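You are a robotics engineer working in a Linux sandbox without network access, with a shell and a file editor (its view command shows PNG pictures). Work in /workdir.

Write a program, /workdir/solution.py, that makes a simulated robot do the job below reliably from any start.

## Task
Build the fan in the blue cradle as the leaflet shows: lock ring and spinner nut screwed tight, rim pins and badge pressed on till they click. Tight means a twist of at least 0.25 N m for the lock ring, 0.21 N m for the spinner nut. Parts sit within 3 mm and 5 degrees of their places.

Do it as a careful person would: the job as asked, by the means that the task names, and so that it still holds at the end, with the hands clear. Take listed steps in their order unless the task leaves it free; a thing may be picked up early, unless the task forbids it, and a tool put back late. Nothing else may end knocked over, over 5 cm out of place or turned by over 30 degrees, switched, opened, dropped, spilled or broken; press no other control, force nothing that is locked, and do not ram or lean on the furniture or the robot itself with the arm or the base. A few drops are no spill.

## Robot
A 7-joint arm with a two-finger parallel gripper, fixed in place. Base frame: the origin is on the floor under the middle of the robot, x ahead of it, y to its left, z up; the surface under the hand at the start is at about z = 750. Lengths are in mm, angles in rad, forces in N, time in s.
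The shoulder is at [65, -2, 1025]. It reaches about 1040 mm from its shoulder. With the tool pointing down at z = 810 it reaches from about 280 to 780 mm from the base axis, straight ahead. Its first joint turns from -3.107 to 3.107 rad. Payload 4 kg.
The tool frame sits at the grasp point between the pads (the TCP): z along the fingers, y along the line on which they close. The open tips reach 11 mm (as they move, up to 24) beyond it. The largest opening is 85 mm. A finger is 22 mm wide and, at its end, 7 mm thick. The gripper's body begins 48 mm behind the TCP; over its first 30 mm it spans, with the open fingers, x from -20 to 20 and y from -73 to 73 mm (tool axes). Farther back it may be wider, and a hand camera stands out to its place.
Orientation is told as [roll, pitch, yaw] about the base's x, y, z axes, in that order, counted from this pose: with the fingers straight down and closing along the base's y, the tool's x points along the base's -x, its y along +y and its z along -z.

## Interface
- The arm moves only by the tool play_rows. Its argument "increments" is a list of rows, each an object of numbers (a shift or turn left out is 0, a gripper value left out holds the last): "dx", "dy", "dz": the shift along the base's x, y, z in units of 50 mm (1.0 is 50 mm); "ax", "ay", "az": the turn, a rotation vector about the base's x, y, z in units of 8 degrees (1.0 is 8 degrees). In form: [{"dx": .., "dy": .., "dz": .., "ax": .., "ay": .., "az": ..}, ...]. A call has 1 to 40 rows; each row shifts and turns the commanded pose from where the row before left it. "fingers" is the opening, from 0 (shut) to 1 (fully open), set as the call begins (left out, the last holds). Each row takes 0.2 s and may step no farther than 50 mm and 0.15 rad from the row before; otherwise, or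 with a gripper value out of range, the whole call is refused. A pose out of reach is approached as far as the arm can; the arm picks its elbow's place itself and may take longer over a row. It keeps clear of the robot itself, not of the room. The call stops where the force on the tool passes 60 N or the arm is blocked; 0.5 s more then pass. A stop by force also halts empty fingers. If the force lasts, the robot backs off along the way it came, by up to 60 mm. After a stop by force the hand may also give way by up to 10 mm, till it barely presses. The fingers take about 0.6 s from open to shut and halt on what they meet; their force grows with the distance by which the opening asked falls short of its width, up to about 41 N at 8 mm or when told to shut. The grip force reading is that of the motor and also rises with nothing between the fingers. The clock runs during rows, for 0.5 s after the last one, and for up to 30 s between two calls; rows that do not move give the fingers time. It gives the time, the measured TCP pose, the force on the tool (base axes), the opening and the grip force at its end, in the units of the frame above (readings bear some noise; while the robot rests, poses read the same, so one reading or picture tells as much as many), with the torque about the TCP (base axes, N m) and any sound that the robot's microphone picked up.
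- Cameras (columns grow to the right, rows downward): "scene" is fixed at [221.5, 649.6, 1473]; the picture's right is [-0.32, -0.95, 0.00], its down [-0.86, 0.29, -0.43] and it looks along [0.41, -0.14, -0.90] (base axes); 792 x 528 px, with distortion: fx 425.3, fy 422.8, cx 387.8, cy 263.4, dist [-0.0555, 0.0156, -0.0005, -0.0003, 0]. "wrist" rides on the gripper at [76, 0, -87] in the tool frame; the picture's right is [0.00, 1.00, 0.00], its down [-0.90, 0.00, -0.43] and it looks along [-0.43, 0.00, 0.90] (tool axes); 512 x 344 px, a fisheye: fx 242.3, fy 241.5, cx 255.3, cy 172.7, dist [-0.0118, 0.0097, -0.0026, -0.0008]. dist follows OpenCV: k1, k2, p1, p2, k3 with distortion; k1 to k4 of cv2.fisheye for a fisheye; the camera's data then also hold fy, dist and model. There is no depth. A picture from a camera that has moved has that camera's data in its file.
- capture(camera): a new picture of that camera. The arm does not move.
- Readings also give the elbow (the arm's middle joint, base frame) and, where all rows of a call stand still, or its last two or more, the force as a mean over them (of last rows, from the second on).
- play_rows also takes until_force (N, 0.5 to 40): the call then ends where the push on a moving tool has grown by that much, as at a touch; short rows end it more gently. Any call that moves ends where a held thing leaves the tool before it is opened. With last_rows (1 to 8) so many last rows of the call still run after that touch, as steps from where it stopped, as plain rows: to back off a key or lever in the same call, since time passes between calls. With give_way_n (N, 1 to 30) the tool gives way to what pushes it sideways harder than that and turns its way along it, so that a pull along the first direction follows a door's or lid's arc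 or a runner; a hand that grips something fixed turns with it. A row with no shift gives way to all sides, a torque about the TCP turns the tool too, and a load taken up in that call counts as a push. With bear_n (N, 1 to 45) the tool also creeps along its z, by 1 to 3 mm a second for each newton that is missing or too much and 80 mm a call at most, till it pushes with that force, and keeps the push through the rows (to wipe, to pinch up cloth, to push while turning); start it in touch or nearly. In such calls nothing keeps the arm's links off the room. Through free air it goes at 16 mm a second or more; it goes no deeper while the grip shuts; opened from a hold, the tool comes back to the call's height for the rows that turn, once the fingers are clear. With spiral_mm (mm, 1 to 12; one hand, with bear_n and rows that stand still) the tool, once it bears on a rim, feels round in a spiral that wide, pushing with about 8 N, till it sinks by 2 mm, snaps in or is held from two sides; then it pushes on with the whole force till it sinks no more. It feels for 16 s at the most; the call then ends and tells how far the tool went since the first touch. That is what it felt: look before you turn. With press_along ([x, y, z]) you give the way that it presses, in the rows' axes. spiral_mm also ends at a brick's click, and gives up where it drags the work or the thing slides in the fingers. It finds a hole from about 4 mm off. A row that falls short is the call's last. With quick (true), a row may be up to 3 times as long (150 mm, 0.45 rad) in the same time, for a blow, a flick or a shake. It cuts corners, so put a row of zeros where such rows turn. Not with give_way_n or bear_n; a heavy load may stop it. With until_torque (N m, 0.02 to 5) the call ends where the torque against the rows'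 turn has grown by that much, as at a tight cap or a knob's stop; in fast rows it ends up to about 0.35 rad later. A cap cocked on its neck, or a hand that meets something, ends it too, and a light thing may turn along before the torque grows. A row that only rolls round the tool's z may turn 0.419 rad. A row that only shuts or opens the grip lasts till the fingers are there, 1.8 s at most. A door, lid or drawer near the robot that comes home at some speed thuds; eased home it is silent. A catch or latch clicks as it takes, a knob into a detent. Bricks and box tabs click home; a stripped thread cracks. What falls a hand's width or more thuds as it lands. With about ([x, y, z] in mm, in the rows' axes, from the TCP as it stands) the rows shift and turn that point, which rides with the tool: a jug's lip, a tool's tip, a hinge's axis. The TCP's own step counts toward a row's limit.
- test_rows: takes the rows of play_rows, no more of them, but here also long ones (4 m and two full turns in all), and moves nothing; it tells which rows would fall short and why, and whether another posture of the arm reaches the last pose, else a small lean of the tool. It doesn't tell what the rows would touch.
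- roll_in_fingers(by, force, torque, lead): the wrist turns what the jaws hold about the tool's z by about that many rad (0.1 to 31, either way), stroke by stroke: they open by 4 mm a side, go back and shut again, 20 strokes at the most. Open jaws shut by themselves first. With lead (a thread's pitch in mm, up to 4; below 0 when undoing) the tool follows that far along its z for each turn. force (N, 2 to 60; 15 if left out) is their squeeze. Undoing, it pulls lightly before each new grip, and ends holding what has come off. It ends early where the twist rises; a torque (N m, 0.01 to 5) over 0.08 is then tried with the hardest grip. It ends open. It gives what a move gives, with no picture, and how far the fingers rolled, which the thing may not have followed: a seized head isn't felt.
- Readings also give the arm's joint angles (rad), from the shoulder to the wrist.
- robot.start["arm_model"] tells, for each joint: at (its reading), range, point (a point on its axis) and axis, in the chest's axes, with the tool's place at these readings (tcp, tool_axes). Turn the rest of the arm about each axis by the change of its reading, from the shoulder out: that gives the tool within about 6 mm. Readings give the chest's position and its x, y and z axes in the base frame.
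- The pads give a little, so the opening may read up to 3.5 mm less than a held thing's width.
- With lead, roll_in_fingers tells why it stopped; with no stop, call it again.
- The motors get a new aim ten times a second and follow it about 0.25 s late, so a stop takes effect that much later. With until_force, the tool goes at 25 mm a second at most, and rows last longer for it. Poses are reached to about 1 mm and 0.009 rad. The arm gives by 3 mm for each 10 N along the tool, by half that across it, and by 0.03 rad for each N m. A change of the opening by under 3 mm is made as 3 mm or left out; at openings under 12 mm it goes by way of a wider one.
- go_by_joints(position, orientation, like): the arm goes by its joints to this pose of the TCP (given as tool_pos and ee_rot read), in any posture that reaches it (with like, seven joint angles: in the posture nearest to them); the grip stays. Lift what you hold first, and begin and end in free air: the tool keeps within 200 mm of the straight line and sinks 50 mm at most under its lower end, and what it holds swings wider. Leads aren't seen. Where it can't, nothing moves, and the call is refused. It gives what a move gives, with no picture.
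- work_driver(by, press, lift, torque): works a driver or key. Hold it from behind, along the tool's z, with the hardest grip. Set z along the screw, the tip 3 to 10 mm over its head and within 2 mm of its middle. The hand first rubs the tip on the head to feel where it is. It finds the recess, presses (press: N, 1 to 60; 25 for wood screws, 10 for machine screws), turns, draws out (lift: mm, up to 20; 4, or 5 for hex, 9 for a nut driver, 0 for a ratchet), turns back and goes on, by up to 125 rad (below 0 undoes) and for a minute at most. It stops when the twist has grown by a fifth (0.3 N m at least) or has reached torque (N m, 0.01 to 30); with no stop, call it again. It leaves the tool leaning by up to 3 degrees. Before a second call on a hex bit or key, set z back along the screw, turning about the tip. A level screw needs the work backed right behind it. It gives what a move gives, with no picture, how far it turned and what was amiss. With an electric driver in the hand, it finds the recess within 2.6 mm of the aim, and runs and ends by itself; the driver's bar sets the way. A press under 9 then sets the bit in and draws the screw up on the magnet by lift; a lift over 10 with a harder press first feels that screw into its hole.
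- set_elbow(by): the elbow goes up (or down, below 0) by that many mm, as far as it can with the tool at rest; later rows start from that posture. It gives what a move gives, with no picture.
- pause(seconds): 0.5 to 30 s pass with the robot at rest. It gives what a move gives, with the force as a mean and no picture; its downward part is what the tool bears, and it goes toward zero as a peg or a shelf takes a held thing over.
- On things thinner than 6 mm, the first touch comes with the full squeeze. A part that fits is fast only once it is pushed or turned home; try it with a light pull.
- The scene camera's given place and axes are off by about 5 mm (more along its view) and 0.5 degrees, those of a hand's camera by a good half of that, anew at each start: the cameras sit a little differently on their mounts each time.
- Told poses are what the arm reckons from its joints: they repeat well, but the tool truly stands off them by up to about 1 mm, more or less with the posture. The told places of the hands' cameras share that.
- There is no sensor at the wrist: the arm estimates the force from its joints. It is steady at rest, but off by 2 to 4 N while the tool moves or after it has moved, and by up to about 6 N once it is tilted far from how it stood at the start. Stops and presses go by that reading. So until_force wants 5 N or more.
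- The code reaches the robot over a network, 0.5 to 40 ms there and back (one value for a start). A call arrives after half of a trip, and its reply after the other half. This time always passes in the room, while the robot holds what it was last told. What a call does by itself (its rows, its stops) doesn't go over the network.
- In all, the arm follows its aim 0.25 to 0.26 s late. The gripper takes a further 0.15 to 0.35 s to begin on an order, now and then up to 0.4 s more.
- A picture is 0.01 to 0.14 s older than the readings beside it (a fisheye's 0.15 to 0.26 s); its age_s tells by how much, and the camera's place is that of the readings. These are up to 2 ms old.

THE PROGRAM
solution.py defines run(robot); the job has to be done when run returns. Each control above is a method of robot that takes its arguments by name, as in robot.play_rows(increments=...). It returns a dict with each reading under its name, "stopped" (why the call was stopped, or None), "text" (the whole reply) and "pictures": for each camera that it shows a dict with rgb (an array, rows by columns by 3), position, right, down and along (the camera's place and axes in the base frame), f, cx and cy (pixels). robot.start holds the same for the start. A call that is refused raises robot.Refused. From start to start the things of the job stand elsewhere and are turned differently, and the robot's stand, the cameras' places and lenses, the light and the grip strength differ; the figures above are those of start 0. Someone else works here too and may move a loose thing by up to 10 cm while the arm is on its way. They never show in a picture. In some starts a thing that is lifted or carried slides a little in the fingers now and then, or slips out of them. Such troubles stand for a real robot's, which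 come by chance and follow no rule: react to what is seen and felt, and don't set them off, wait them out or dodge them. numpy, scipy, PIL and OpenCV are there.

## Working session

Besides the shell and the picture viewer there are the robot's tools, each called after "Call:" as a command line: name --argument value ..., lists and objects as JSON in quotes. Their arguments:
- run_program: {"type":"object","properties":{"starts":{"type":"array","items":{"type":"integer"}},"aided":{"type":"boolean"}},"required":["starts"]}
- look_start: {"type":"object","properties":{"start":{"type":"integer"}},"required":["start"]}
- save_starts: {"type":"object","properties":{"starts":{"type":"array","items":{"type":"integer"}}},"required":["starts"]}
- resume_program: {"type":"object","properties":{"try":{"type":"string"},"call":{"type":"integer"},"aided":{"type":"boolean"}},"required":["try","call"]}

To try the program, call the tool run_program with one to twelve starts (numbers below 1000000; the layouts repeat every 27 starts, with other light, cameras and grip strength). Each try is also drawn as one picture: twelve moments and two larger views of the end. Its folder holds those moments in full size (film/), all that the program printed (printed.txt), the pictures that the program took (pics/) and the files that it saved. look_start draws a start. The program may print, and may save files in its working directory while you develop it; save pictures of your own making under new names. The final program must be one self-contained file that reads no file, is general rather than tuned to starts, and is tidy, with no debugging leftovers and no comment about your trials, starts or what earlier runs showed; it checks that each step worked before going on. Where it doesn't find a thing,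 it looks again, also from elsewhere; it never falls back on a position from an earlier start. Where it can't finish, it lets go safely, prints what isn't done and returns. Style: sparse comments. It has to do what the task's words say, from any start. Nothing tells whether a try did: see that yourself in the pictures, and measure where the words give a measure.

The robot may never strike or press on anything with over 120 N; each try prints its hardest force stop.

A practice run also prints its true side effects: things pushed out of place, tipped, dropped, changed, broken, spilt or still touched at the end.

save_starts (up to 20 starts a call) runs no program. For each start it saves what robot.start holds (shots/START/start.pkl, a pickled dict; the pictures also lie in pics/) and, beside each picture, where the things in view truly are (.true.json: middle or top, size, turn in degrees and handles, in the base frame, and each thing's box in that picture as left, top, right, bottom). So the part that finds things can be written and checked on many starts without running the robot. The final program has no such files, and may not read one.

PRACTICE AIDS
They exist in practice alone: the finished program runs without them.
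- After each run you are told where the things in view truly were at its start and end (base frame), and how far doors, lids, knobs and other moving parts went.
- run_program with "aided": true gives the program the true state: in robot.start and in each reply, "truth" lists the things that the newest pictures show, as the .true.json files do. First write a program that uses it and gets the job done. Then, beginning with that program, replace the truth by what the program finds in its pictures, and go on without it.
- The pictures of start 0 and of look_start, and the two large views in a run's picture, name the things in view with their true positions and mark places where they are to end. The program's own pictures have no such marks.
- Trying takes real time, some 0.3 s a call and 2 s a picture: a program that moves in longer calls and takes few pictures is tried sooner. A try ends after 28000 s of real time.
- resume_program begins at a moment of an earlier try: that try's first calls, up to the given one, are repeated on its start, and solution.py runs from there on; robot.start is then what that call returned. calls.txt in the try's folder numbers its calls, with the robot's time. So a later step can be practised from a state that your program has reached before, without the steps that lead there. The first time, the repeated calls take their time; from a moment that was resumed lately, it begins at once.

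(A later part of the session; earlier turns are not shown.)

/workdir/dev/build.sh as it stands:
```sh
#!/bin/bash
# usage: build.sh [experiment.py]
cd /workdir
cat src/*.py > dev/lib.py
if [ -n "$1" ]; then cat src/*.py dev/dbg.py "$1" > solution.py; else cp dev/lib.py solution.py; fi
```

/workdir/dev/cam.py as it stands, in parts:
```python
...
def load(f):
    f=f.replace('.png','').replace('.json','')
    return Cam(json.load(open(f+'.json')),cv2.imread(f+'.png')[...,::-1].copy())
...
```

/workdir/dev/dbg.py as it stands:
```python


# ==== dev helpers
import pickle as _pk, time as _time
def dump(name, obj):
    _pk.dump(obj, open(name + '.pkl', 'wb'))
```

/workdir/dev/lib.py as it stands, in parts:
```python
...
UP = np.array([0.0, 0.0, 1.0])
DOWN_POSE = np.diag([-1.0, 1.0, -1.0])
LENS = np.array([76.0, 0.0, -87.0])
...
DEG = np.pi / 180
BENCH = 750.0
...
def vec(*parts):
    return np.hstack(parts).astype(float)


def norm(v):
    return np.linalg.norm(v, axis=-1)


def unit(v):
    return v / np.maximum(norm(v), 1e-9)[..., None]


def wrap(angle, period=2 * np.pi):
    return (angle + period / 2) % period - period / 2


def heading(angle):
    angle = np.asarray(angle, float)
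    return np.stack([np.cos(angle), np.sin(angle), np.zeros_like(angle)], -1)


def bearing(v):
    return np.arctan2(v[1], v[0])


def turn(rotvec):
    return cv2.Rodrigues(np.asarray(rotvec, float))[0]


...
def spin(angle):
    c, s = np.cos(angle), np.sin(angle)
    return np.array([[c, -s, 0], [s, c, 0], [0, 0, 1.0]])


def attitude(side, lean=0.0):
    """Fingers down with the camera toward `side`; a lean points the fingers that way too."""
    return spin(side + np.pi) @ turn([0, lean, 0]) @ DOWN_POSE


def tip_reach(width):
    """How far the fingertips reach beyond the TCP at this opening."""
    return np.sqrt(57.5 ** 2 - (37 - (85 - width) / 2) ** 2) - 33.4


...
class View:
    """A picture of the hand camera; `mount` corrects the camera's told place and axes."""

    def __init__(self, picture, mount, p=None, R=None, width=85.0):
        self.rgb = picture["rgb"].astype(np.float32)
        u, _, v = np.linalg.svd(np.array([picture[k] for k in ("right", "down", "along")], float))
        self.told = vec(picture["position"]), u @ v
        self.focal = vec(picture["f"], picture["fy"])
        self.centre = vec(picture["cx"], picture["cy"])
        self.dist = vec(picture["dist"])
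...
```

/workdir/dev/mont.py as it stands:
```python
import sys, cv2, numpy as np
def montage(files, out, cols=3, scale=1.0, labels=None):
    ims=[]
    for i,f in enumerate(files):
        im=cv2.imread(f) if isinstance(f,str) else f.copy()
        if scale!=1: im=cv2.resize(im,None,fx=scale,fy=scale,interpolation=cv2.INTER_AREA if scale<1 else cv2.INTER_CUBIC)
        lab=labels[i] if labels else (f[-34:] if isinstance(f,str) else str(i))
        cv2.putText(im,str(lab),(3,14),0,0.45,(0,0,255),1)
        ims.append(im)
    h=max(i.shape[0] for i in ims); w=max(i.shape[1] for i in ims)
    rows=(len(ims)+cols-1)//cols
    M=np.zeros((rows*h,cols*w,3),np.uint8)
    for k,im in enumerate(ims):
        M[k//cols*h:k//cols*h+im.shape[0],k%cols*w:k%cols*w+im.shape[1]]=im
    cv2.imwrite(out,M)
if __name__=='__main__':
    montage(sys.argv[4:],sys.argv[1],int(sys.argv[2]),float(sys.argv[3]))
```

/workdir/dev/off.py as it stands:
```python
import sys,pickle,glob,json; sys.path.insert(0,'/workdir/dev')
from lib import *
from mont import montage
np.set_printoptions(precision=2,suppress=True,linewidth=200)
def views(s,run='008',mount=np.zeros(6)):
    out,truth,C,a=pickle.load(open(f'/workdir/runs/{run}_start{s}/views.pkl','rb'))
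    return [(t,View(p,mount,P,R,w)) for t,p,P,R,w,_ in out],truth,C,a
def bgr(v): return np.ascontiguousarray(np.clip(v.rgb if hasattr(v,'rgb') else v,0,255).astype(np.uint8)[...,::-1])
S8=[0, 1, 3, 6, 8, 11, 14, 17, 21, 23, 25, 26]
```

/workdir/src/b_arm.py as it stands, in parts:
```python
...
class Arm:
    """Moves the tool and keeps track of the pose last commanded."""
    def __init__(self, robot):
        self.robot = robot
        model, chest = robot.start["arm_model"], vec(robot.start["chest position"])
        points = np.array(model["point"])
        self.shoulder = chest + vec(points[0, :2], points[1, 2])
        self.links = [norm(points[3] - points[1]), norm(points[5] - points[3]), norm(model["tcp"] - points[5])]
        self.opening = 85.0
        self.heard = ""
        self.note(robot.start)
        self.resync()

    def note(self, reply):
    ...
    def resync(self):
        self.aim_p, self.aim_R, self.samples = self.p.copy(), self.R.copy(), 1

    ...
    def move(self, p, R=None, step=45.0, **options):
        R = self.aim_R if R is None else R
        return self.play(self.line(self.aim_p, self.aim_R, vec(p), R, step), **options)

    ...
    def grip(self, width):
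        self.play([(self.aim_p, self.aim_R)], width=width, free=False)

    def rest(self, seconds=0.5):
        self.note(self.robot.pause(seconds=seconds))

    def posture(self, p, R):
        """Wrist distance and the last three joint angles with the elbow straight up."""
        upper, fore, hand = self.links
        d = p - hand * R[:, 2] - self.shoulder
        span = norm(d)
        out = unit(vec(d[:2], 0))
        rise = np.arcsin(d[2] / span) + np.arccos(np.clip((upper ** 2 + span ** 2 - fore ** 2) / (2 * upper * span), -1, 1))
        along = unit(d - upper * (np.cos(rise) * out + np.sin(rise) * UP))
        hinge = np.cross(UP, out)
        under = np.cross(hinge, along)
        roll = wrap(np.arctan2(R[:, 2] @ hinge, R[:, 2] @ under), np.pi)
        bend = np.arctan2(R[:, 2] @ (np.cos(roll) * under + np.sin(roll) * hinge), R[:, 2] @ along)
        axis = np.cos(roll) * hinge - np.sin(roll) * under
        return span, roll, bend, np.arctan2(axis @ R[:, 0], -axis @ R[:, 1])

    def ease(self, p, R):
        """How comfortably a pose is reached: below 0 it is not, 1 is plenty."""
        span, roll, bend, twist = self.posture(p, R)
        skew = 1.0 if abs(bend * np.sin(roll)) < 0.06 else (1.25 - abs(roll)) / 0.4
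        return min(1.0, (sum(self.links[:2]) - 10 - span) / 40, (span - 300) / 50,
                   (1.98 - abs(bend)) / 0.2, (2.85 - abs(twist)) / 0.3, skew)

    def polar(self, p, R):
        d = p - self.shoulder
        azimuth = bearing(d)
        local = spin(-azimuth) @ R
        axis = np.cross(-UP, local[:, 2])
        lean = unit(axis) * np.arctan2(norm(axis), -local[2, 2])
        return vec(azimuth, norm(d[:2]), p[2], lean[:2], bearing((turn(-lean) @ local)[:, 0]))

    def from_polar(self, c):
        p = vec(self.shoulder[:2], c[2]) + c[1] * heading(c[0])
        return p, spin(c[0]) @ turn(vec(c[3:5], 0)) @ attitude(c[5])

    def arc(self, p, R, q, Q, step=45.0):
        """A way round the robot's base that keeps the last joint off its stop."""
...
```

View /workdir/view/m1.png

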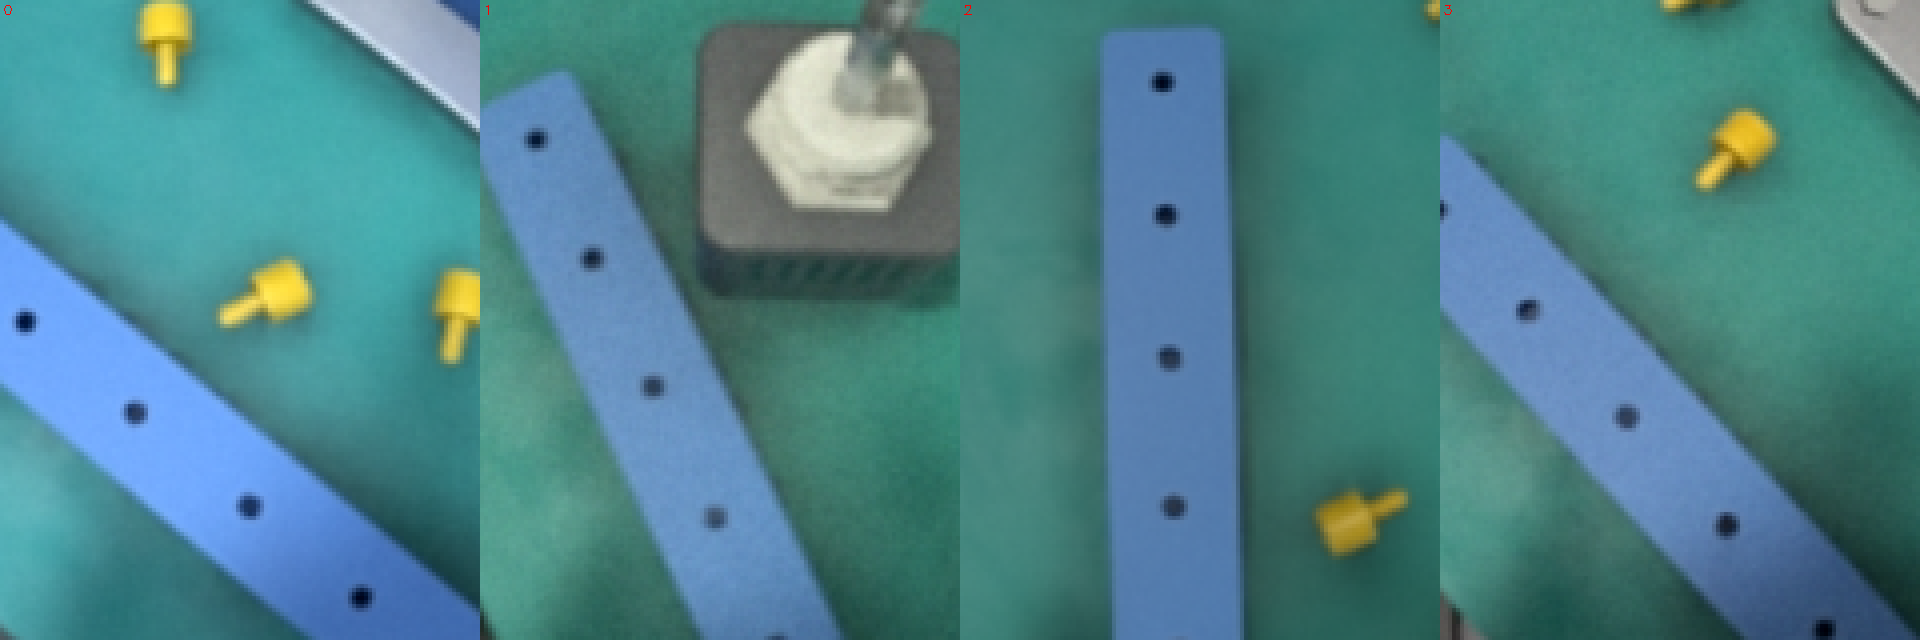

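```bash
cd /workdir; cat > src/c_view.py <<'E'


# ---------------------------------------------------------------- shapes

def rings(*profile, count=36):
    """Points on circles round the z axis, given as (radius, height)."""
    circle = heading(np.arange(count) * 2 * np.pi / count)
    return np.vstack([circle * r + UP * z for r, z in profile])


def block(xs, ys, zs):
    return np.array([[x, y, z] for x in xs for y in ys for z in zs], float)


def rounded(half_x, half_y, radius, zs):
    corner = rings(*((radius, z) for z in zs), count=24) @ spin(1e-3)
    return corner + np.sign(corner) * vec(half_x - radius, half_y - radius, 0)


def hand_pieces(width):
    """Convex pieces of the gripper that can hide things from its camera, in tool axes."""
    gap, tip = width / 2, tip_reach(width)
    finger = np.vstack([block((-11, 11), (gap, gap + 7.5), (tip,)), block((-11, 11), (gap, gap + 13), (tip - 38,))])
    links = np.vstack([block((-19.5, 19.5), (gap + 1, gap + 26), (tip - 39,)),
                       block((-19.5, 19.5), (6, 52 + gap / 2), (-66,)), block((-19.5, 19.5), (6, 64), (-85,))])
    palm = block((-28, 28), (-32, 32), (-52, -90))
    return [finger, links, finger * [1, -1, 1], links * [1, -1, 1], palm]


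# ---------------------------------------------------------------- pictures

def ramp(x, low, high):
    return np.clip((x - low) / (high - low), 0, 1)


class View:
    """A picture of the hand camera; `mount` corrects the camera's told place and axes."""

    def __init__(self, picture, mount, p, R, width):
        self.rgb = self.balanced(picture["rgb"].astype(np.float32))
        u, _, v = np.linalg.svd(np.array([picture[k] for k in ("right", "down", "along")], float))
        self.told = vec(picture["position"]), u @ v
        self.focal = vec(picture["f"], picture["fy"])
        self.centre = vec(picture["cx"], picture["cy"])
        self.dist = vec(picture["dist"])
        self.p, self.R, self.width = p, R, width
        self.remount(mount)
        self.clear = self.unhidden()
        self.colours = None

    @staticmethod
    def balanced(rgb):
        """Scales the channels so that the green bench always looks the same."""
        r, g, b = np.moveaxis(cv2.blur(rgb, (5, 5)), -1, 0)
        bench = (g > 1.6 * r) & (g > 40) & (b > 0.65 * g) & (b < 1.17 * g)
        if bench.sum() < 2000:
            return rgb
        bench &= g >= np.percentile(g[bench], 30)
        return rgb * np.float32([57, 135, 125] / np.median(rgb[bench], axis=0))

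    def remount(self, mount):
        eye, axes = self.told
        self.eye, self.axes = eye + mount[:3] @ axes, turn(mount[3:]) @ axes

    def unhidden(self):
        rows, columns = self.rgb.shape[:2]
        mask = np.zeros((rows, columns), np.uint8)
        cv2.circle(mask, tuple(int(c) for c in self.centre), int(self.focal[0] * 1.03), 1, -1)
        for piece in hand_pieces(self.width):
            outline = self.outline(piece @ self.R.T + self.p, 3.0)[0]
            cv2.fillPoly(mask, [np.round(self.project(outline) * 8).astype(np.int32)], 0, shift=3)
        return cv2.erode(mask, np.ones((3, 3)), borderValue=0).astype(np.float32)

    def bend(self, theta):
        return np.polyval(vec(self.dist[::-1], 1), theta * theta)

    def project(self, points):
        q = (points - self.eye) @ self.axes.T
        r = np.hypot(q[..., 0], q[..., 1]) + 1e-9
        theta = np.minimum(np.arctan2(r, q[..., 2]), 1.45)
        return q[..., :2] * (theta * self.bend(theta) / r)[..., None] * self.focal + self.centre

    def ray(self, pixels):
        n = (pixels - self.centre) / self.focal
        theta = bent = norm(n) + 1e-9
        for _ in range(4):
            theta = bent / self.bend(theta)
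        return np.concatenate([unit(n) * np.sin(theta)[..., None], np.cos(theta)[..., None]], -1) @ self.axes

    def at_height(self, pixels, z):
        ray = self.ray(pixels)
        return self.eye + ray * ((z - self.eye[2]) / ray[..., 2])[..., None]

    @staticmethod
    def sample(image, pixels):
        flat = pixels.astype(np.float32).reshape(-1, pixels.shape[-2], 2)
        values = cv2.remap(image, flat[..., 0], flat[..., 1], cv2.INTER_LINEAR)
        return values.reshape(pixels.shape[:-1] + image.shape[2:])

    def outline(self, points, spacing):
        """The silhouette of a convex piece: points along it and the planes that touch it there."""
        rays = points - self.eye
        ahead = unit(rays.mean(0))
        side = unit(np.cross(ahead, self.axes[1] + 1e-3))
        flat = rays @ np.array([side, np.cross(ahead, side)]).T / np.maximum(rays @ ahead, 1)[:, None]
        corners = points[cv2.convexHull(np.float32(flat * 1000), returnPoints=False)[:, 0]]
        edges = np.roll(corners, -1, 0) - corners
        planes = unit(np.cross(edges, corners - self.eye))
        planes *= -np.sign((planes @ ahead).sum())
        seen = norm(np.cross(edges, unit(corners - self.eye)))
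        ends = np.cumsum(seen)
        count = max(8, int(ends[-1] / spacing))
        marks = (np.arange(count) + 0.5) * ends[-1] / count
        i = np.searchsorted(ends, marks)
        return corners[i] + edges[i] * (1 - (ends[i] - marks) / seen[i])[:, None], planes[i], planes

    def colour(self, name):
        """How much each pixel looks like the named colour, from 0 to 1."""
        if self.colours is None:
            r, g, b = np.moveaxis(cv2.GaussianBlur(self.rgb, (0, 0), 0.6), -1, 0)
            green, blue, warm = (g - r) / (g + r + 8), (b - g) / (b + g + 8), (r - b) / (r + b + 8)
            plain = ramp(green, 0.26, 0.14) * ramp(warm, 0.3, 0.18) * ramp(blue, 0.14, 0.08)
            self.colours = dict(
                bench=ramp(green, 0.16, 0.3) * ramp(blue, 0.11, 0.05) * ramp(warm, 0, -0.15) * ramp(g, 25, 45),
                blue=ramp(blue, 0.07, 0.13) * ramp(b, 35, 55) * ramp(warm, -0.12, -0.22),
                yellow=ramp(warm, 0.12, 0.35) * ramp(green, -0.25, -0.2) * ramp(r, 35, 60),
                orange=ramp(warm, 0.15, 0.35) * ramp(green, -0.15, -0.2),
                white=plain * ramp(r, 105, 140),
                dark=np.maximum(plain * ramp(r, 140, 110), ramp(g, 55, 35) * ramp(blue, 0.3, 0.2)))
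        return self.colours[name]


# ---------------------------------------------------------------- fitting shapes to pictures

class Piece:
    """A convex piece whose outline is brighter inside than outside in the colour mix `mix`."""

    def __init__(self, points, mix, solid=True, keep=None, weight=1.0):
        self.points, self.solid, self.keep, self.weight = points, solid, keep, weight
        self.mix = None if mix is None else np.float32(unit(vec(mix)))


def edge_matches(view, pieces, p, R, reach):
    """Looks for the picture's edges across the outlines of pieces placed at p, R."""
    spacing = 1.5 * norm(p - view.eye) / view.focal[0]
    outlines = [view.outline(piece.points @ R.T + p, spacing) for piece in pieces]
    steps = np.arange(-reach - 1.5, reach + 1.51, 0.5)
    found = []
    for piece, (points, outward, _) in zip(pieces, outlines):
        if piece.mix is None:
            continue
        pixels = view.project(points)
        normal = unit(view.project(points + 0.1 * outward) - pixels)
        use = view.sample(view.clear, pixels[:, None] + normal[:, None] * np.array([[-1.5], [1.5]])).min(1) > 0.9
        for other, (_, _, planes) in zip(pieces, outlines):
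            if piece.solid and other.solid and other is not piece:
                use &= ((points - view.eye) @ planes.T).max(1) > spacing
        local = (points - p) @ R
        if piece.keep:
            use &= piece.keep(local, outward @ R)
        if not use.any():
            continue
        local, pixels, normal = local[use], pixels[use], normal[use]
        probes = pixels[:, None] + normal[:, None] * steps[:, None]
        slope = -2 * ndimage.gaussian_filter1d(view.sample(view.rgb, probes) @ piece.mix, 1.2, order=1, mode="nearest")
        appeal = slope * view.sample(view.clear, probes) * np.exp(-0.5 * (steps / (reach + 1)) ** 2)
        peak = (slope[:, 3:-3] >= slope[:, 2:-4]) & (slope[:, 3:-3] > slope[:, 4:-2])
        best = np.argmax(appeal[:, 3:-3] * peak, 1) + 3
        each = np.arange(len(best))
        left, top, right = (slope[each, best + k] for k in (-1, 0, 1))
        offset = steps[best] + 0.25 * (left - right) / np.minimum(left - 2 * top + right, -1e-6)
        sure = ramp(top, 3, 12) * peak[each, best - 3]
        found.append(np.column_stack([local, pixels + normal * np.clip(offset, -reach, reach)[:, None], normal,
                                      sure, np.full(len(best), piece.weight)]))
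    return np.vstack(found) if found else np.zeros((0, 9))


def solve(scene, slack, reaches):
    """Finds the values x, each within about its slack, for which scene(x) fits the pictures.

    scene(x) lists (view, pieces, p, R). Also gives the share of the outlines that was found.
    """
    slack = vec(slack)
    x = np.zeros(len(slack))
    free = np.flatnonzero(slack)

    def misses(x):
        return np.concatenate([((view.project(m[:, :3] @ R.T + p) - m[:, 3:5]) * m[:, 5:7]).sum(1)
                               for (view, _, p, R), m in zip(scene(x), matches)])

    for reach in reaches:
        matches = [edge_matches(*item, reach) for item in scene(x)]
        sure, weight = np.vstack(matches)[:, 7:].T
        if len(sure) < 8:
            return x, 0.0
        miss = misses(x)
        slopes = np.stack([(misses(x + 1e-3 * slack * (np.arange(len(x)) == i)) - miss) / 1e-3 for i in free], 1)
        step = np.zeros(len(free))
        for scale in (0.7 * reach, 0.35 * reach, 0.2 * reach):
            w = 2 * sure * weight / (1 + ((miss + slopes @ step) / max(scale, 0.4)) ** 2) ** 2
            step = -np.linalg.solve(slopes.T * w @ slopes + np.eye(len(free)), slopes.T * w @ miss + x[free] / slack[free])
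        x[free] += step * slack[free]
    return x, float(np.average(sure * (np.abs(misses(x)) < 0.9), weights=weight))


def fit(views, pieces, p, R, slack, reaches=(6, 4, 3, 2, 2), axes=None):
    """Fits a thing's pose; slack gives three shifts and three turns along `axes`."""
    axes = np.eye(3) if axes is None else axes

    def pose(x):
        return p + axes @ x[:3], turn(axes @ x[3:]) @ R

    x, quality = solve(lambda x: [(view, pieces, *pose(x)) for view in views], slack, reaches)
    return (*pose(x), quality)
E
cat >> dev/off.py <<'E'
def draw(view,items,scale=3,box=None,show_mask=False):
    im=bgr(view)
    if show_mask: im=(im*(0.6+0.4*view.clear[...,None])+np.array([60,0,60])*(1-view.clear[...,None])).astype(np.uint8)
    im=cv2.resize(im,None,fx=scale,fy=scale,interpolation=cv2.INTER_CUBIC)
    allp=[]
    for pieces,p,R in items:
        m=edge_matches(view,pieces,p,R,2)
        px=view.project(m[:,:3]@R.T+p); allp.append(px)
        for a,b in zip(px,m):
            ok=b[7]>.5 and abs((a-b[3:5])@b[5:7])<.9
            cv2.circle(im,tuple(np.round(((a+.5)*scale-.5)*8).astype(int)),8,(0,0,255) if ok else (255,0,255),-1,cv2.LINE_AA,3)
    if box:
        px=np.vstack(allp); c=(px.min(0)+px.max(0))/2 if len(px) else view.project(items[0][1])
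        im=cv2.getRectSubPix(im,(box,box),tuple(((c+.5)*scale).astype(float)))
    return im
E
dev/build.sh; python3 - <<'E'
import sys; sys.path.insert(0,'/workdir/dev')
from off import *
import time
ims=[]
for s in (21,0,26):
    vs,*_=views(s)
    v=vs[4][1]
    ims.append(draw(v,[],1,show_mask=True))
    ims.append((np.dstack([v.colour('blue'),v.colour('bench'),v.colour('orange')])*255).astype(np.uint8))
    ims.append((np.dstack([v.colour('dark'),v.colour('white'),v.colour('yellow')])*255).astype(np.uint8))
    ims.append(draw(vs[7][1],[],1,show_mask=True))
montage(ims,'view/m1.png',4,1)
E
```

```text
(no output)
```

View /workdir/view/m1.png

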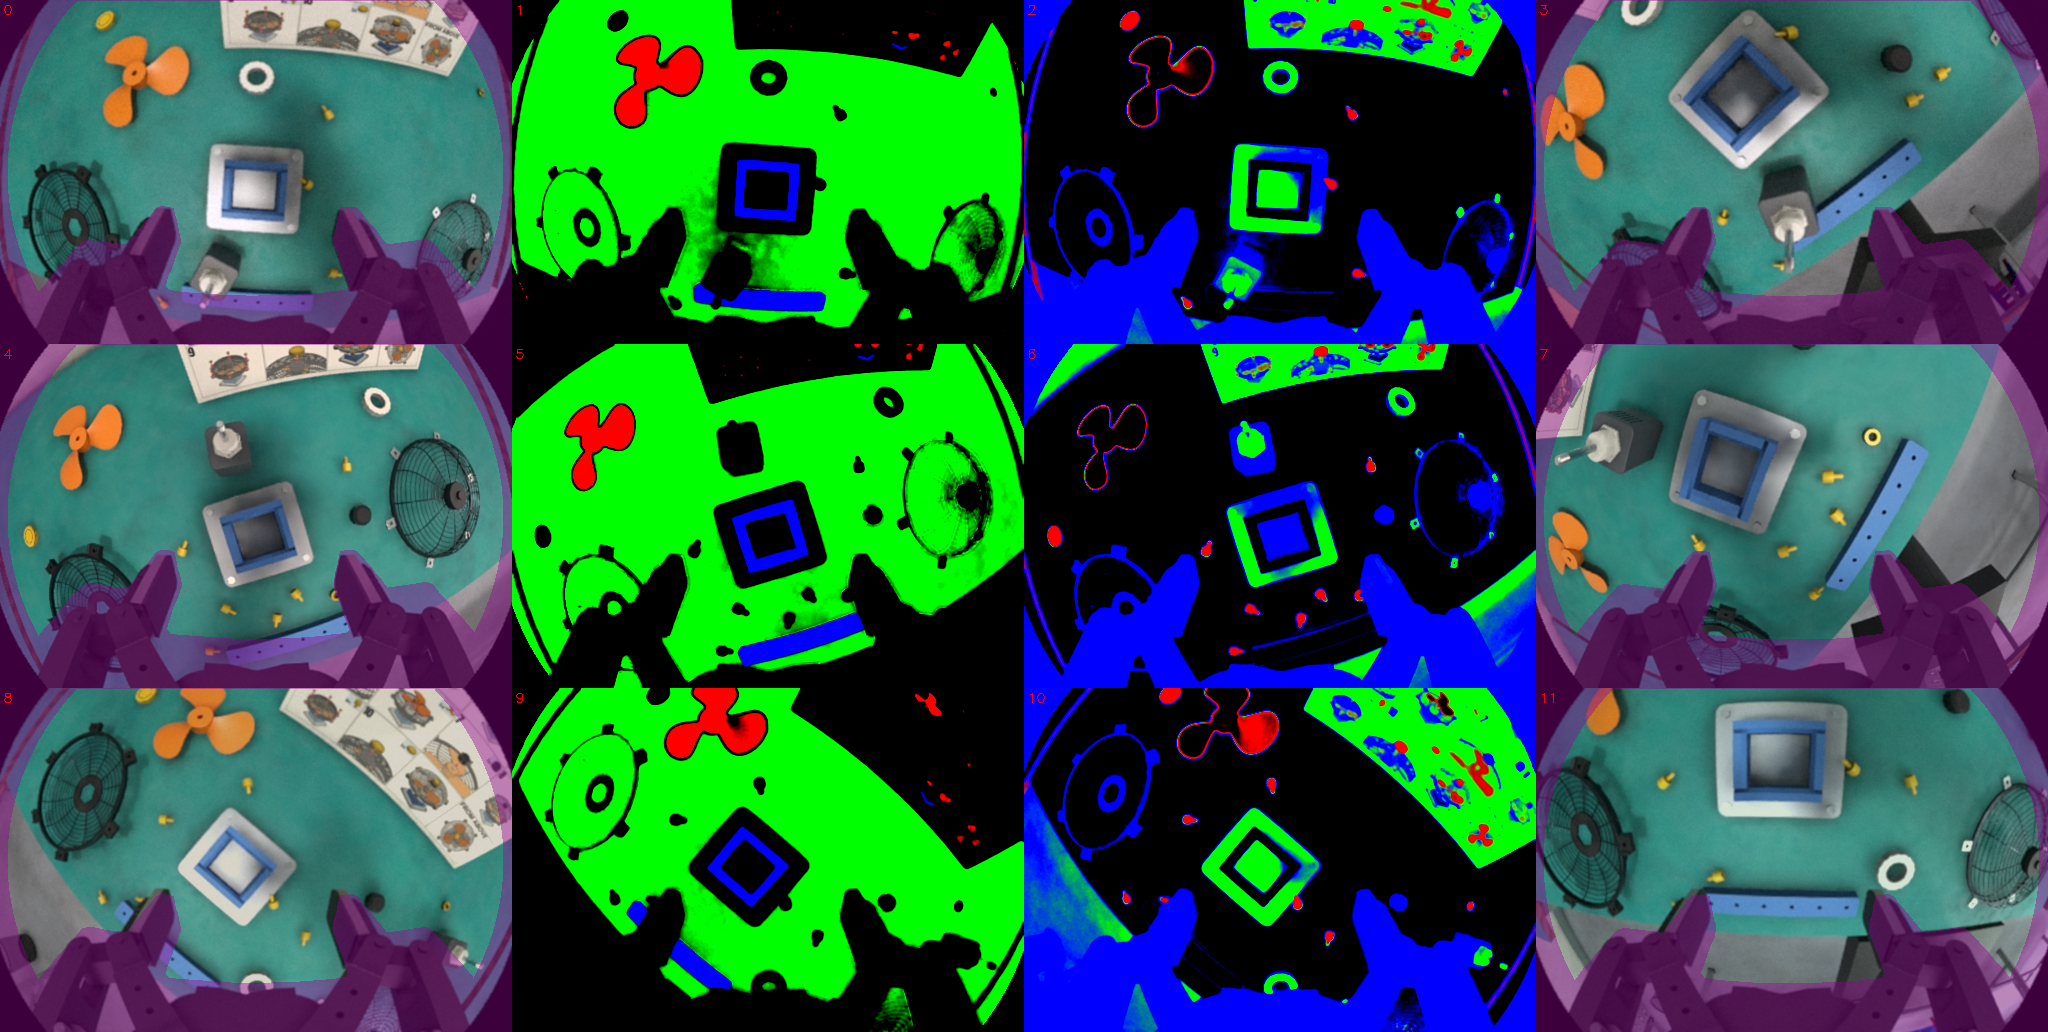

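```bash
cd /workdir; python3 - <<'E'
import re
s=open('src/b_arm.py').read()
a=s.index('    def posture('); b=s.index('    def polar(')
s=s[:a]+'''    def posture(self, p, R):
        """The joint angles for a pose with the elbow straight up, and the wrist's distance."""
        upper, fore, hand = self.links
        d = p - hand * R[:, 2] - self.shoulder
        span = norm(d)
        out = unit(vec(d[:2], 0))
        rise = np.arcsin(d[2] / span) + np.arccos(np.clip((upper ** 2 + span ** 2 - fore ** 2) / (2 * upper * span), -1, 1))
        along = unit(d - upper * (np.cos(rise) * out + np.sin(rise) * UP))
        hinge = np.cross(UP, out)
        under = np.cross(hinge, along)
        roll = wrap(np.arctan2(R[:, 2] @ hinge, R[:, 2] @ under), np.pi)
        bend = np.arctan2(R[:, 2] @ (np.cos(roll) * under + np.sin(roll) * hinge), R[:, 2] @ along)
        axis = np.cos(roll) * hinge - np.sin(roll) * under
        twist = np.arctan2(axis @ R[:, 0], -axis @ R[:, 1])
        return vec(bearing(out), np.pi / 2 - rise, 0, rise - np.arctan2(along[2], along @ out), -roll, bend, twist), span

    def ease(self, p, R):
        """How comfortably a pose is reached: below 0 it is not, 1 is plenty."""
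        q, span = self.posture(p, R)
        skew = 1.0 if abs(q[5] * np.sin(q[4])) < 0.06 else (1.25 - abs(q[4])) / 0.4
        return min(1.0, (sum(self.links[:2]) - 10 - span) / 40, (span - 290) / 50,
                   (1.98 - abs(q[5])) / 0.2, (2.85 - abs(q[6])) / 0.3, skew)

    def swing(self, p, R):
        """Goes to a pose by the joints, ending with the elbow straight up."""
        angles = Rotation.from_matrix(R @ DOWN_POSE).as_euler("xyz")
        try:
            reply = self.note(self.robot.go_by_joints(position=p.tolist(), orientation=angles.tolist(),
                                                      like=self.posture(p, R)[0].tolist()))
        except self.robot.Refused:
            return False
        self.resync()
        return not reply["stopped"] and norm(self.p - p) < 5

'''+s[b:]
open('src/b_arm.py','w').write(s)
E
cat > dev/dbg.py <<'E'


# ==== dev helpers
import pickle as _pk, time as _time
np.set_printoptions(precision=2, suppress=True, linewidth=200)
_LOG = open('log.txt', 'w')
def log(*a):
    print(*a, file=_LOG, flush=True)
def dump(name, obj):
    _pk.dump(obj, open(name + '.pkl', 'wb'))
E
cat > dev/x_collect.py <<'E'
def run(robot):
    arm = Arm(robot); out = []
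    truth = robot.start['truth']
    lay = _pk.load(open('/workdir/dev/lay.pkl', 'rb'))
    motor = [t for t in truth if t['name'] == 'fan motor'][0]['centre']
    import json
    best = min(lay, key=lambda s: norm(vec([t for t in json.load(open(f'/workdir/shots/{s}/pics/000_scene.true.json'))['things'] if t['name'] == 'fan motor'][0]['centre']) - motor))
    C, a = lay[best]; C = vec(C, BENCH); a = a * DEG
    def go(p, R, joints=True):
        t = arm.reply['time']
        ok = arm.swing(p, R) if joints else arm.move(p, R)
        log(ok, joints, arm.p, (arm.p - p).round(1), arm.posture(p, R)[0], arm.reply['joint angles'], round(arm.ease(p, R), 2), round(arm.reply['time'] - t, 1))
        if not ok or len(out) == 0: log(arm.reply['text'])
    def shot(tag):
        arm.rest(0.5)
        d = robot.capture(camera='wrist')
        out.append((tag, d['pictures']['wrist'], arm.p, arm.R, arm.width, d['truth']))
    for az in (55, 5):
        go(*arm.from_polar(vec(az * DEG, 470, 1080, 0, -0.5, 0))); shot('sweep')
    U, V = heading(a), heading(a + np.pi / 2)
    def over(target, height, side):
        R = attitude(side, 25.4 * DEG)
        return target + UP * height - R @ LENS, R
    for v in (350, 0, -350):
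        t = C + V * v + U * 20
        go(*over(t, 400, a)); shot('over')
    mid = C - 72 * U; az = bearing(mid - arm.shoulder)
    for psi in (-140, -47, 47, 140):
        go(mid + UP * 165, attitude(az + psi * DEG)); shot('cal')
    go(mid + 90 * V + UP * 165, attitude(a + 70 * DEG, 20 * DEG)); shot('cal')
    go(mid - 90 * V + UP * 165, attitude(a - 70 * DEG, 20 * DEG)); shot('cal')
    for w in (50, 28, 13):
        arm.grip(w); shot('hand')
    arm.grip(85)
    k = 0
    for t in sorted(truth, key=lambda t: bearing(t['centre'])):
        if t['name'] == 'leaflet': continue
        if t['name'] == 'rim pin':
            k += 1
            if k % 3 and t['tilt'] == 90: continue
        c = vec(t['centre'][:2], t['foot_top_z'][1] + 45)
        near_motor = norm(c[:2] - motor[:2]) < 130
        if near_motor: c[2] = max(c[2], 900)
        az = bearing(c - arm.shoulder)
        for lean in (0, 10, 20, 30, 40, 45):
            R = attitude(az + (0.8 if lean == 0 else 0), lean * DEG)
            if arm.ease(vec(c[:2], 940), R) > 0.2: break
        go(vec(c[:2], 940), R); go(c, R, False); shot(t['name']); go(vec(c[:2], 940), R, False)
    dump('views', (out, truth, C, a))
E
dev/build.sh dev/x_collect.py
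```

```text
(no output)
```

Call:
run_program --starts '[0,3,8,10,14,21,25,26]' --aided true

```text
start 0: the program ran to its end; ended at 145 s after 93 calls; force stops 0; side effects: none; picture: runs/009_start0/film.png
truly, at the start (base frame, mm): fan motor middle [633.0, 340.0, 813.0], turned -141.0 degrees; dished rear guard middle [307.0, 426.0, 772.0], turned -44.0 degrees; shaft collar middle [525.0, 111.0, 755.0], turned -116.0 degrees; small impeller middle [549.0, 592.0, 761.0], turned -59.0 degrees; small front guard middle [748.0, 6.0, 782.0], turned -40.0 degrees; lock ring middle [831.0, 182.0, 757.0], turned -7.0 degrees; spinner nut middle [645.0, 136.0, 761.0], turned -137.0 degrees; centre badge middle [328.0, 650.0, 755.0], turned -169.0 degrees; rim pin middle [485.0, 340.0, 756.0], turned 3.0 degrees; rim pin middle [451.0, 171.0, 756.0], turned -159.0 degrees; rim pin middle [434.0, 241.0, 756.0], turned -93.0 degrees; rim pin middle [499.0, 163.0, 756.0], turned -110.0 degrees; rim pin middle [356.0, 231.0, 756.0], turned -62.0 degrees; rim pin middle [703.0, 188.0, 756.0], turned 32.0 degrees
truly, at the end (base frame, mm): fan motor middle [633.0, 340.0, 813.0], turned -141.0 degrees; dished rear guard middle [307.0, 426.0, 772.0], turned -44.0 degrees; shaft collar middle [525.0, 111.0, 755.0], turned -116.0 degrees; small impeller middle [549.0, 592.0, 761.0], turned -59.0 degrees; small front guard middle [748.0, 6.0, 782.0], turned -40.0 degrees; lock ring middle [831.0, 182.0, 757.0], turned -7.0 degrees; spinner nut middle [645.0, 136.0, 761.0], turned -137.0 degrees; centre badge middle [328.0, 650.0, 755.0], turned -169.0 degrees; rim pin middle [451.0, 171.0, 756.0], turned -159.0 degrees; rim pin middle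 [499.0, 163.0, 756.0], turned -110.0 degrees; rim pin middle [703.0, 188.0, 756.0], turned 32.0 degrees

start 3: the program ran to its end; ended at 154 s after 93 calls; force stops 0; side effects: none; picture: runs/009_start3/film.png
truly, at the start (base frame, mm): fan motor middle [608.0, 35.0, 813.0], turned 24.0 degrees; dished rear guard middle [384.0, 496.0, 772.0], turned -86.0 degrees; shaft collar middle [534.0, -56.0, 755.0], turned 74.0 degrees; small impeller middle [663.0, 418.0, 761.0], turned -165.0 degrees; small front guard middle [380.0, -103.0, 782.0], turned -95.0 degrees; lock ring middle [457.0, -338.0, 757.0], turned -27.0 degrees; spinner nut middle [656.0, -237.0, 761.0], turned -29.0 degrees; centre badge middle [569.0, 598.0, 755.0], turned -90.0 degrees; rim pin middle [346.0, 169.0, 756.0], turned 23.0 degrees; rim pin middle [488.0, 81.0, 756.0], turned 102.0 degrees; rim pin middle [379.0, 306.0, 756.0], turned -139.0 degrees; rim pin middle [439.0, 339.0, 756.0], turned 156.0 degrees; rim pin middle [625.0, 132.0, 756.0], turned -105.0 degrees; rim pin middle [536.0, 49.0, 756.0], turned 109.0 degrees; leaflet middle [789.0, 76.0, 883.0], turned -85.0 degrees
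truly, at the end (base frame, mm): fan motor middle [608.0, 35.0, 813.0], turned 24.0 degrees; dished rear guard middle [384.0, 496.0, 772.0], turned -86.0 degrees; shaft collar middle [534.0, -56.0, 755.0], turned 74.0 degrees; small impeller middle [663.0, 418.0, 761.0], turned -165.0 degrees; small front guard middle [380.0, -103.0, 782.0], turned -95.0 degrees; lock ring middle [457.0, -338.0, 757.0], turned -27.0 degrees; spinner nut middle [656.0, -237.0, 761.0], turned -29.0 degrees; centre badge middle [569.0, 598.0, 755.0], turned -90.0 degrees; rim pin middle [346.0, 169.0, 756.0], turned 23.0 degrees; rim pin middle [488.0, 81.0, 756.0], turned 102.0 degrees; rim pin middle [379.0, 306.0, 756.0], turned -139.0 degrees; rim pin middle [439.0, 339.0, 756.0], turned 156.0 degrees; rim pin middle [625.0, 132.0, 756.0], turned -105.0 degrees; rim pin middle [536.0, 49.0, 756.0], turned 109.0 degrees

start 8: the program ran to its end; ended at 147 s after 93 calls; force stops 0; side effects: none; picture: runs/009_start8/film.png
truly, at the start (base frame, mm): fan motor middle [919.0, 120.0, 813.0], turned 160.0 degrees; dished rear guard middle [204.0, 446.0, 772.0], turned -142.0 degrees; shaft collar middle [858.0, 13.0, 755.0], turned -96.0 degrees; small impeller middle [464.0, 576.0, 761.0], turned 30.0 degrees; small front guard middle [661.0, -2.0, 782.0], turned -47.0 degrees; lock ring middle [499.0, 116.0, 757.0], turned 0.0 degrees; spinner nut middle [613.0, 300.0, 761.0], turned -124.0 degrees; centre badge middle [339.0, 727.0, 755.0], turned 106.0 degrees; rim pin middle [500.0, -55.0, 756.0], turned 15.0 degrees; rim pin middle [622.0, 188.0, 756.0], turned -148.0 degrees; rim pin middle [655.0, 252.0, 756.0], turned 56.0 degrees; rim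 pin middle [391.0, 305.0, 756.0], turned 78.0 degrees; rim pin middle [379.0, 349.0, 756.0], turned 80.0 degrees; rim pin middle [590.0, 222.0, 756.0], turned 15.0 degrees
truly, at the end (base frame, mm): fan motor middle [919.0, 120.0, 813.0], turned 160.0 degrees; dished rear guard middle [204.0, 446.0, 772.0], turned -142.0 degrees; shaft collar middle [858.0, 13.0, 755.0], turned -96.0 degrees; small impeller middle [464.0, 576.0, 761.0], turned 30.0 degrees; small front guard middle [661.0, -2.0, 782.0], turned -47.0 degrees; lock ring middle [499.0, 116.0, 757.0], turned 0.0 degrees; spinner nut middle [613.0, 300.0, 761.0], turned -124.0 degrees; centre badge middle [339.0, 727.0, 755.0], turned 106.0 degrees; rim pin middle [500.0, -55.0, 756.0], turned 15.0 degrees; rim pin middle [622.0, 188.0, 756.0], turned -148.0 degrees; rim pin middle [655.0, 252.0, 756.0], turned 56.0 degrees; rim pin middle [391.0, 305.0, 756.0], turned 78.0 degrees; rim pin middle [379.0, 349.0, 756.0], turned 80.0 degrees; rim pin middle [590.0, 222.0, 756.0], turned 15.0 degrees

start 10: the program ran to its end; ended at 148 s after 93 calls; force stops 0; side effects: none; picture: runs/009_start10/film.png
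truly, at the start (base frame, mm): fan motor middle [671.0, 314.0, 813.0], turned 134.0 degrees; dished rear guard middle [219.0, 474.0, 772.0], turned -45.0 degrees; shaft collar middle [482.0, 142.0, 755.0], turned -50.0 degrees; small impeller middle [431.0, 569.0, 761.0], turned -25.0 degrees; small front guard middle [625.0, 62.0, 782.0], turned -48.0 degrees; lock ring middle [848.0, -32.0, 757.0], turned 167.0 degrees; spinner nut middle [775.0, 181.0, 761.0], turned -118.0 degrees; centre badge middle [504.0, 742.0, 755.0], turned 141.0 degrees; rim pin middle [249.0, 266.0, 756.0], turned -37.0 degrees; rim pin middle [546.0, 411.0, 756.0], turned 109.0 degrees; rim pin middle [519.0, 395.0, 761.0], turned 58.0 degrees; rim pin middle [390.0, 255.0, 756.0], turned -72.0 degrees; rim pin middle [338.0, 371.0, 756.0], turned -172.0 degrees; rim pin middle [396.0, 402.0, 756.0], turned -105.0 degrees
truly, at the end (base frame, mm): fan motor middle [671.0, 314.0, 813.0], turned 134.0 degrees; dished rear guard middle [219.0, 474.0, 772.0], turned -45.0 degrees; shaft collar middle [482.0, 142.0, 755.0], turned -50.0 degrees; small impeller middle [431.0, 569.0, 761.0], turned -25.0 degrees; small front guard middle [625.0, 62.0, 782.0], turned -48.0 degrees; lock ring middle [848.0, -32.0, 757.0], turned 167.0 degrees; spinner nut middle [775.0, 181.0, 761.0], turned -118.0 degrees; centre badge middle [504.0, 742.0, 755.0], turned 141.0 degrees; rim pin middle [249.0, 266.0, 756.0], turned -37.0 degrees; rim pin middle [546.0, 411.0, 756.0], turned 109.0 degrees; rim pin middle [519.0, 395.0, 761.0], turned 58.0 degrees; rim pin middle [390.0, 255.0, 756.0], turned -72.0 degrees; rim pin middle [338.0, 371.0, 756.0], turned -172.0 degrees; rim pin middle [396.0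, 402.0, 756.0], turned -105.0 degrees

start 14: the program ran to its end; ended at 149 s after 93 calls; force stops 0; side effects: none; picture: runs/009_start14/film.png
truly, at the start (base frame, mm): fan motor middle [617.0, -374.0, 813.0], turned -163.0 degrees; dished rear guard middle [363.0, 330.0, 772.0], turned -150.0 degrees; shaft collar middle [416.0, -146.0, 755.0], turned 25.0 degrees; small impeller middle [713.0, 228.0, 761.0], turned -70.0 degrees; small front guard middle [372.0, -339.0, 782.0], turned 164.0 degrees; lock ring middle [589.0, 14.0, 757.0], turned 85.0 degrees; spinner nut middle [688.0, -468.0, 761.0], turned 126.0 degrees; centre badge middle [577.0, 452.0, 755.0], turned -130.0 degrees; rim pin middle [559.0, 148.0, 756.0], turned 138.0 degrees; rim pin middle [420.0, 139.0, 756.0], turned -175.0 degrees; rim pin middle [491.0, -154.0, 756.0], turned 102.0 degrees; rim pin middle [408.0, 63.0, 756.0], turned -106.0 degrees; rim pin middle [656.0, 16.0, 756.0], turned 179.0 degrees; rim pin middle [593.0, 97.0, 756.0], turned 14.0 degrees; leaflet middle [790.0, -163.0, 883.0], turned -92.0 degrees
truly, at the end (base frame, mm): fan motor middle [617.0, -374.0, 813.0], turned -163.0 degrees; dished rear guard middle [363.0, 330.0, 772.0], turned -150.0 degrees; shaft collar middle [416.0, -146.0, 755.0], turned 25.0 degrees; small impeller middle [713.0, 228.0, 761.0], turned -70.0 degrees; small front guard middle [372.0, -339.0, 782.0], turned 164.0 degrees; lock ring middle [589.0, 14.0, 757.0], turned 85.0 degrees; spinner nut middle [688.0, -468.0, 761.0], turned 126.0 degrees; centre badge middle [577.0, 452.0, 755.0], turned -130.0 degrees; rim pin middle [559.0, 148.0, 756.0], turned 138.0 degrees; rim pin middle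 [420.0, 139.0, 756.0], turned -175.0 degrees; rim pin middle [491.0, -154.0, 756.0], turned 102.0 degrees; rim pin middle [408.0, 63.0, 756.0], turned -106.0 degrees; rim pin middle [656.0, 16.0, 756.0], turned 179.0 degrees; rim pin middle [593.0, 97.0, 756.0], turned 14.0 degrees

start 21: the program ran to its end; ended at 156 s after 98 calls; force stops 0; side effects: none; picture: runs/009_start21/film.png
truly, at the start (base frame, mm): fan motor middle [298.0, 346.0, 813.0], turned 19.0 degrees; dished rear guard middle [118.0, 551.0, 772.0], turned -43.0 degrees; shaft collar middle [904.0, 226.0, 755.0], turned 165.0 degrees; small impeller middle [387.0, 646.0, 761.0], turned -51.0 degrees; small front guard middle [617.0, 38.0, 782.0], turned 89.0 degrees; lock ring middle [519.0, 516.0, 757.0], turned 34.0 degrees; spinner nut middle [457.0, 244.0, 761.0], turned 122.0 degrees; centre badge middle [402.0, 825.0, 755.0], turned -35.0 degrees; rim pin middle [562.0, 411.0, 756.0], turned 81.0 degrees; rim pin middle [469.0, 357.0, 760.0], turned -46.0 degrees; rim pin middle [417.0, 215.0, 756.0], turned -61.0 degrees; rim pin middle [172.0, 354.0, 756.0], turned 83.0 degrees; rim pin middle [259.0, 428.0, 756.0], turned -21.0 degrees; rim pin middle [453.0, 182.0, 756.0], turned -54.0 degrees
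truly, at the end (base frame, mm): fan motor middle [298.0, 346.0, 813.0], turned 19.0 degrees; dished rear guard middle [118.0, 551.0, 772.0], turned -43.0 degrees; shaft collar middle [904.0, 226.0, 755.0], turned 165.0 degrees; small impeller middle [387.0, 646.0, 761.0], turned -51.0 degrees; small front guard middle [617.0, 38.0, 782.0], turned 89.0 degrees; lock ring middle [519.0, 516.0, 757.0], turned 34.0 degrees; spinner nut middle [457.0, 244.0, 761.0], turned 122.0 degrees; centre badge middle [402.0, 825.0, 755.0], turned -35.0 degrees; rim pin middle [562.0, 411.0, 756.0], turned 81.0 degrees; rim pin middle [469.0, 357.0, 760.0], turned -46.0 degrees; rim pin middle [417.0, 215.0, 756.0], turned -61.0 degrees; rim pin middle [172.0, 354.0, 756.0], turned 83.0 degrees; rim pin middle [259.0, 428.0, 756.0], turned -21.0 degrees; rim pin middle [453.0, 182.0, 756.0], turned -54.0 degrees

start 25: the program ran to its end; ended at 142 s after 93 calls; force stops 0; side effects: none; picture: runs/009_start25/film.png
truly, at the start (base frame, mm): fan motor middle [582.0, 206.0, 813.0], turned 91.0 degrees; dished rear guard middle [289.0, 465.0, 772.0], turned -53.0 degrees; shaft collar middle [635.0, 155.0, 755.0], turned -36.0 degrees; small impeller middle [561.0, 673.0, 761.0], turned 47.0 degrees; small front guard middle [766.0, -19.0, 782.0], turned 86.0 degrees; lock ring middle [959.0, 150.0, 757.0], turned -180.0 degrees; spinner nut middle [686.0, 327.0, 761.0], turned 130.0 degrees; centre badge middle [469.0, 535.0, 755.0], turned -96.0 degrees; rim pin middle [533.0, 460.0, 756.0], turned 84.0 degrees; rim pin middle [441.0, 284.0, 756.0], turned -130.0 degrees; rim pin middle [686.0, 261.0, 756.0], turned -90.0 degrees; rim pin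 middle [574.0, 417.0, 756.0], turned -105.0 degrees; rim pin middle [565.0, 104.0, 756.0], turned 24.0 degrees; rim pin middle [432.0, 332.0, 756.0], turned -143.0 degrees
truly, at the end (base frame, mm): fan motor middle [582.0, 206.0, 813.0], turned 91.0 degrees; dished rear guard middle [289.0, 465.0, 772.0], turned -53.0 degrees; shaft collar middle [635.0, 155.0, 755.0], turned -36.0 degrees; small impeller middle [561.0, 673.0, 761.0], turned 47.0 degrees; small front guard middle [766.0, -19.0, 782.0], turned 86.0 degrees; lock ring middle [959.0, 150.0, 757.0], turned -180.0 degrees; spinner nut middle [686.0, 327.0, 761.0], turned 130.0 degrees; centre badge middle [469.0, 535.0, 755.0], turned -96.0 degrees; rim pin middle [533.0, 460.0, 756.0], turned 84.0 degrees; rim pin middle [441.0, 284.0, 756.0], turned -130.0 degrees; rim pin middle [686.0, 261.0, 756.0], turned -90.0 degrees; rim pin middle [574.0, 417.0, 756.0], turned -105.0 degrees; rim pin middle [565.0, 104.0, 756.0], turned 24.0 degrees; rim pin middle [432.0, 332.0, 756.0], turned -143.0 degrees

start 26: the program ran to its end; ended at 146 s after 98 calls; force stops 0; side effects: none; picture: runs/009_start26/film.png
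truly, at the start (base frame, mm): fan motor middle [544.0, -32.0, 813.0], turned -69.0 degrees; dished rear guard middle [340.0, 630.0, 772.0], turned -90.0 degrees; shaft collar middle [608.0, 9.0, 755.0], turned -17.0 degrees; small impeller middle [555.0, 532.0, 761.0], turned -87.0 degrees; small front guard middle [338.0, -26.0, 782.0], turned 91.0 degrees; lock ring middle [299.0, 198.0, 757.0], turned -92.0 degrees; spinner nut middle [515.0, 146.0, 761.0], turned -98.0 degrees; centre badge middle [547.0, 683.0, 755.0], turned -133.0 degrees; rim pin middle [417.0, 270.0, 760.0], turned -91.0 degrees; rim pin middle [519.0, 404.0, 756.0], turned -130.0 degrees; rim pin middle [284.0, 417.0, 756.0], turned 110.0 degrees; rim pin middle [404.0, 464.0, 756.0], turned -57.0 degrees; rim pin middle [235.0, 478.0, 756.0], turned 67.0 degrees; rim pin middle [404.0, 196.0, 756.0], turned -151.0 degrees; leaflet middle [762.0, 251.0, 883.0], turned -88.0 degrees
truly, at the end (base frame, mm): fan motor middle [544.0, -32.0, 813.0], turned -69.0 degrees; dished rear guard middle [340.0, 630.0, 772.0], turned -90.0 degrees; small impeller middle [555.0, 532.0, 761.0], turned -87.0 degrees; small front guard middle [338.0, -26.0, 782.0], turned 91.0 degrees; lock ring middle [299.0, 198.0, 757.0], turned -92.0 degrees; centre badge middle [547.0, 683.0, 755.0], turned -133.0 degrees; rim pin middle [417.0, 270.0, 760.0], turned -91.0 degrees; rim pin middle [519.0, 404.0, 756.0], turned -130.0 degrees; rim pin middle [284.0, 417.0, 756.0], turned 110.0 degrees; rim pin middle [404.0, 464.0, 756.0], turned -57.0 degrees; rim pin middle [235.0, 478.0, 756.0], turned 67.0 degrees
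```

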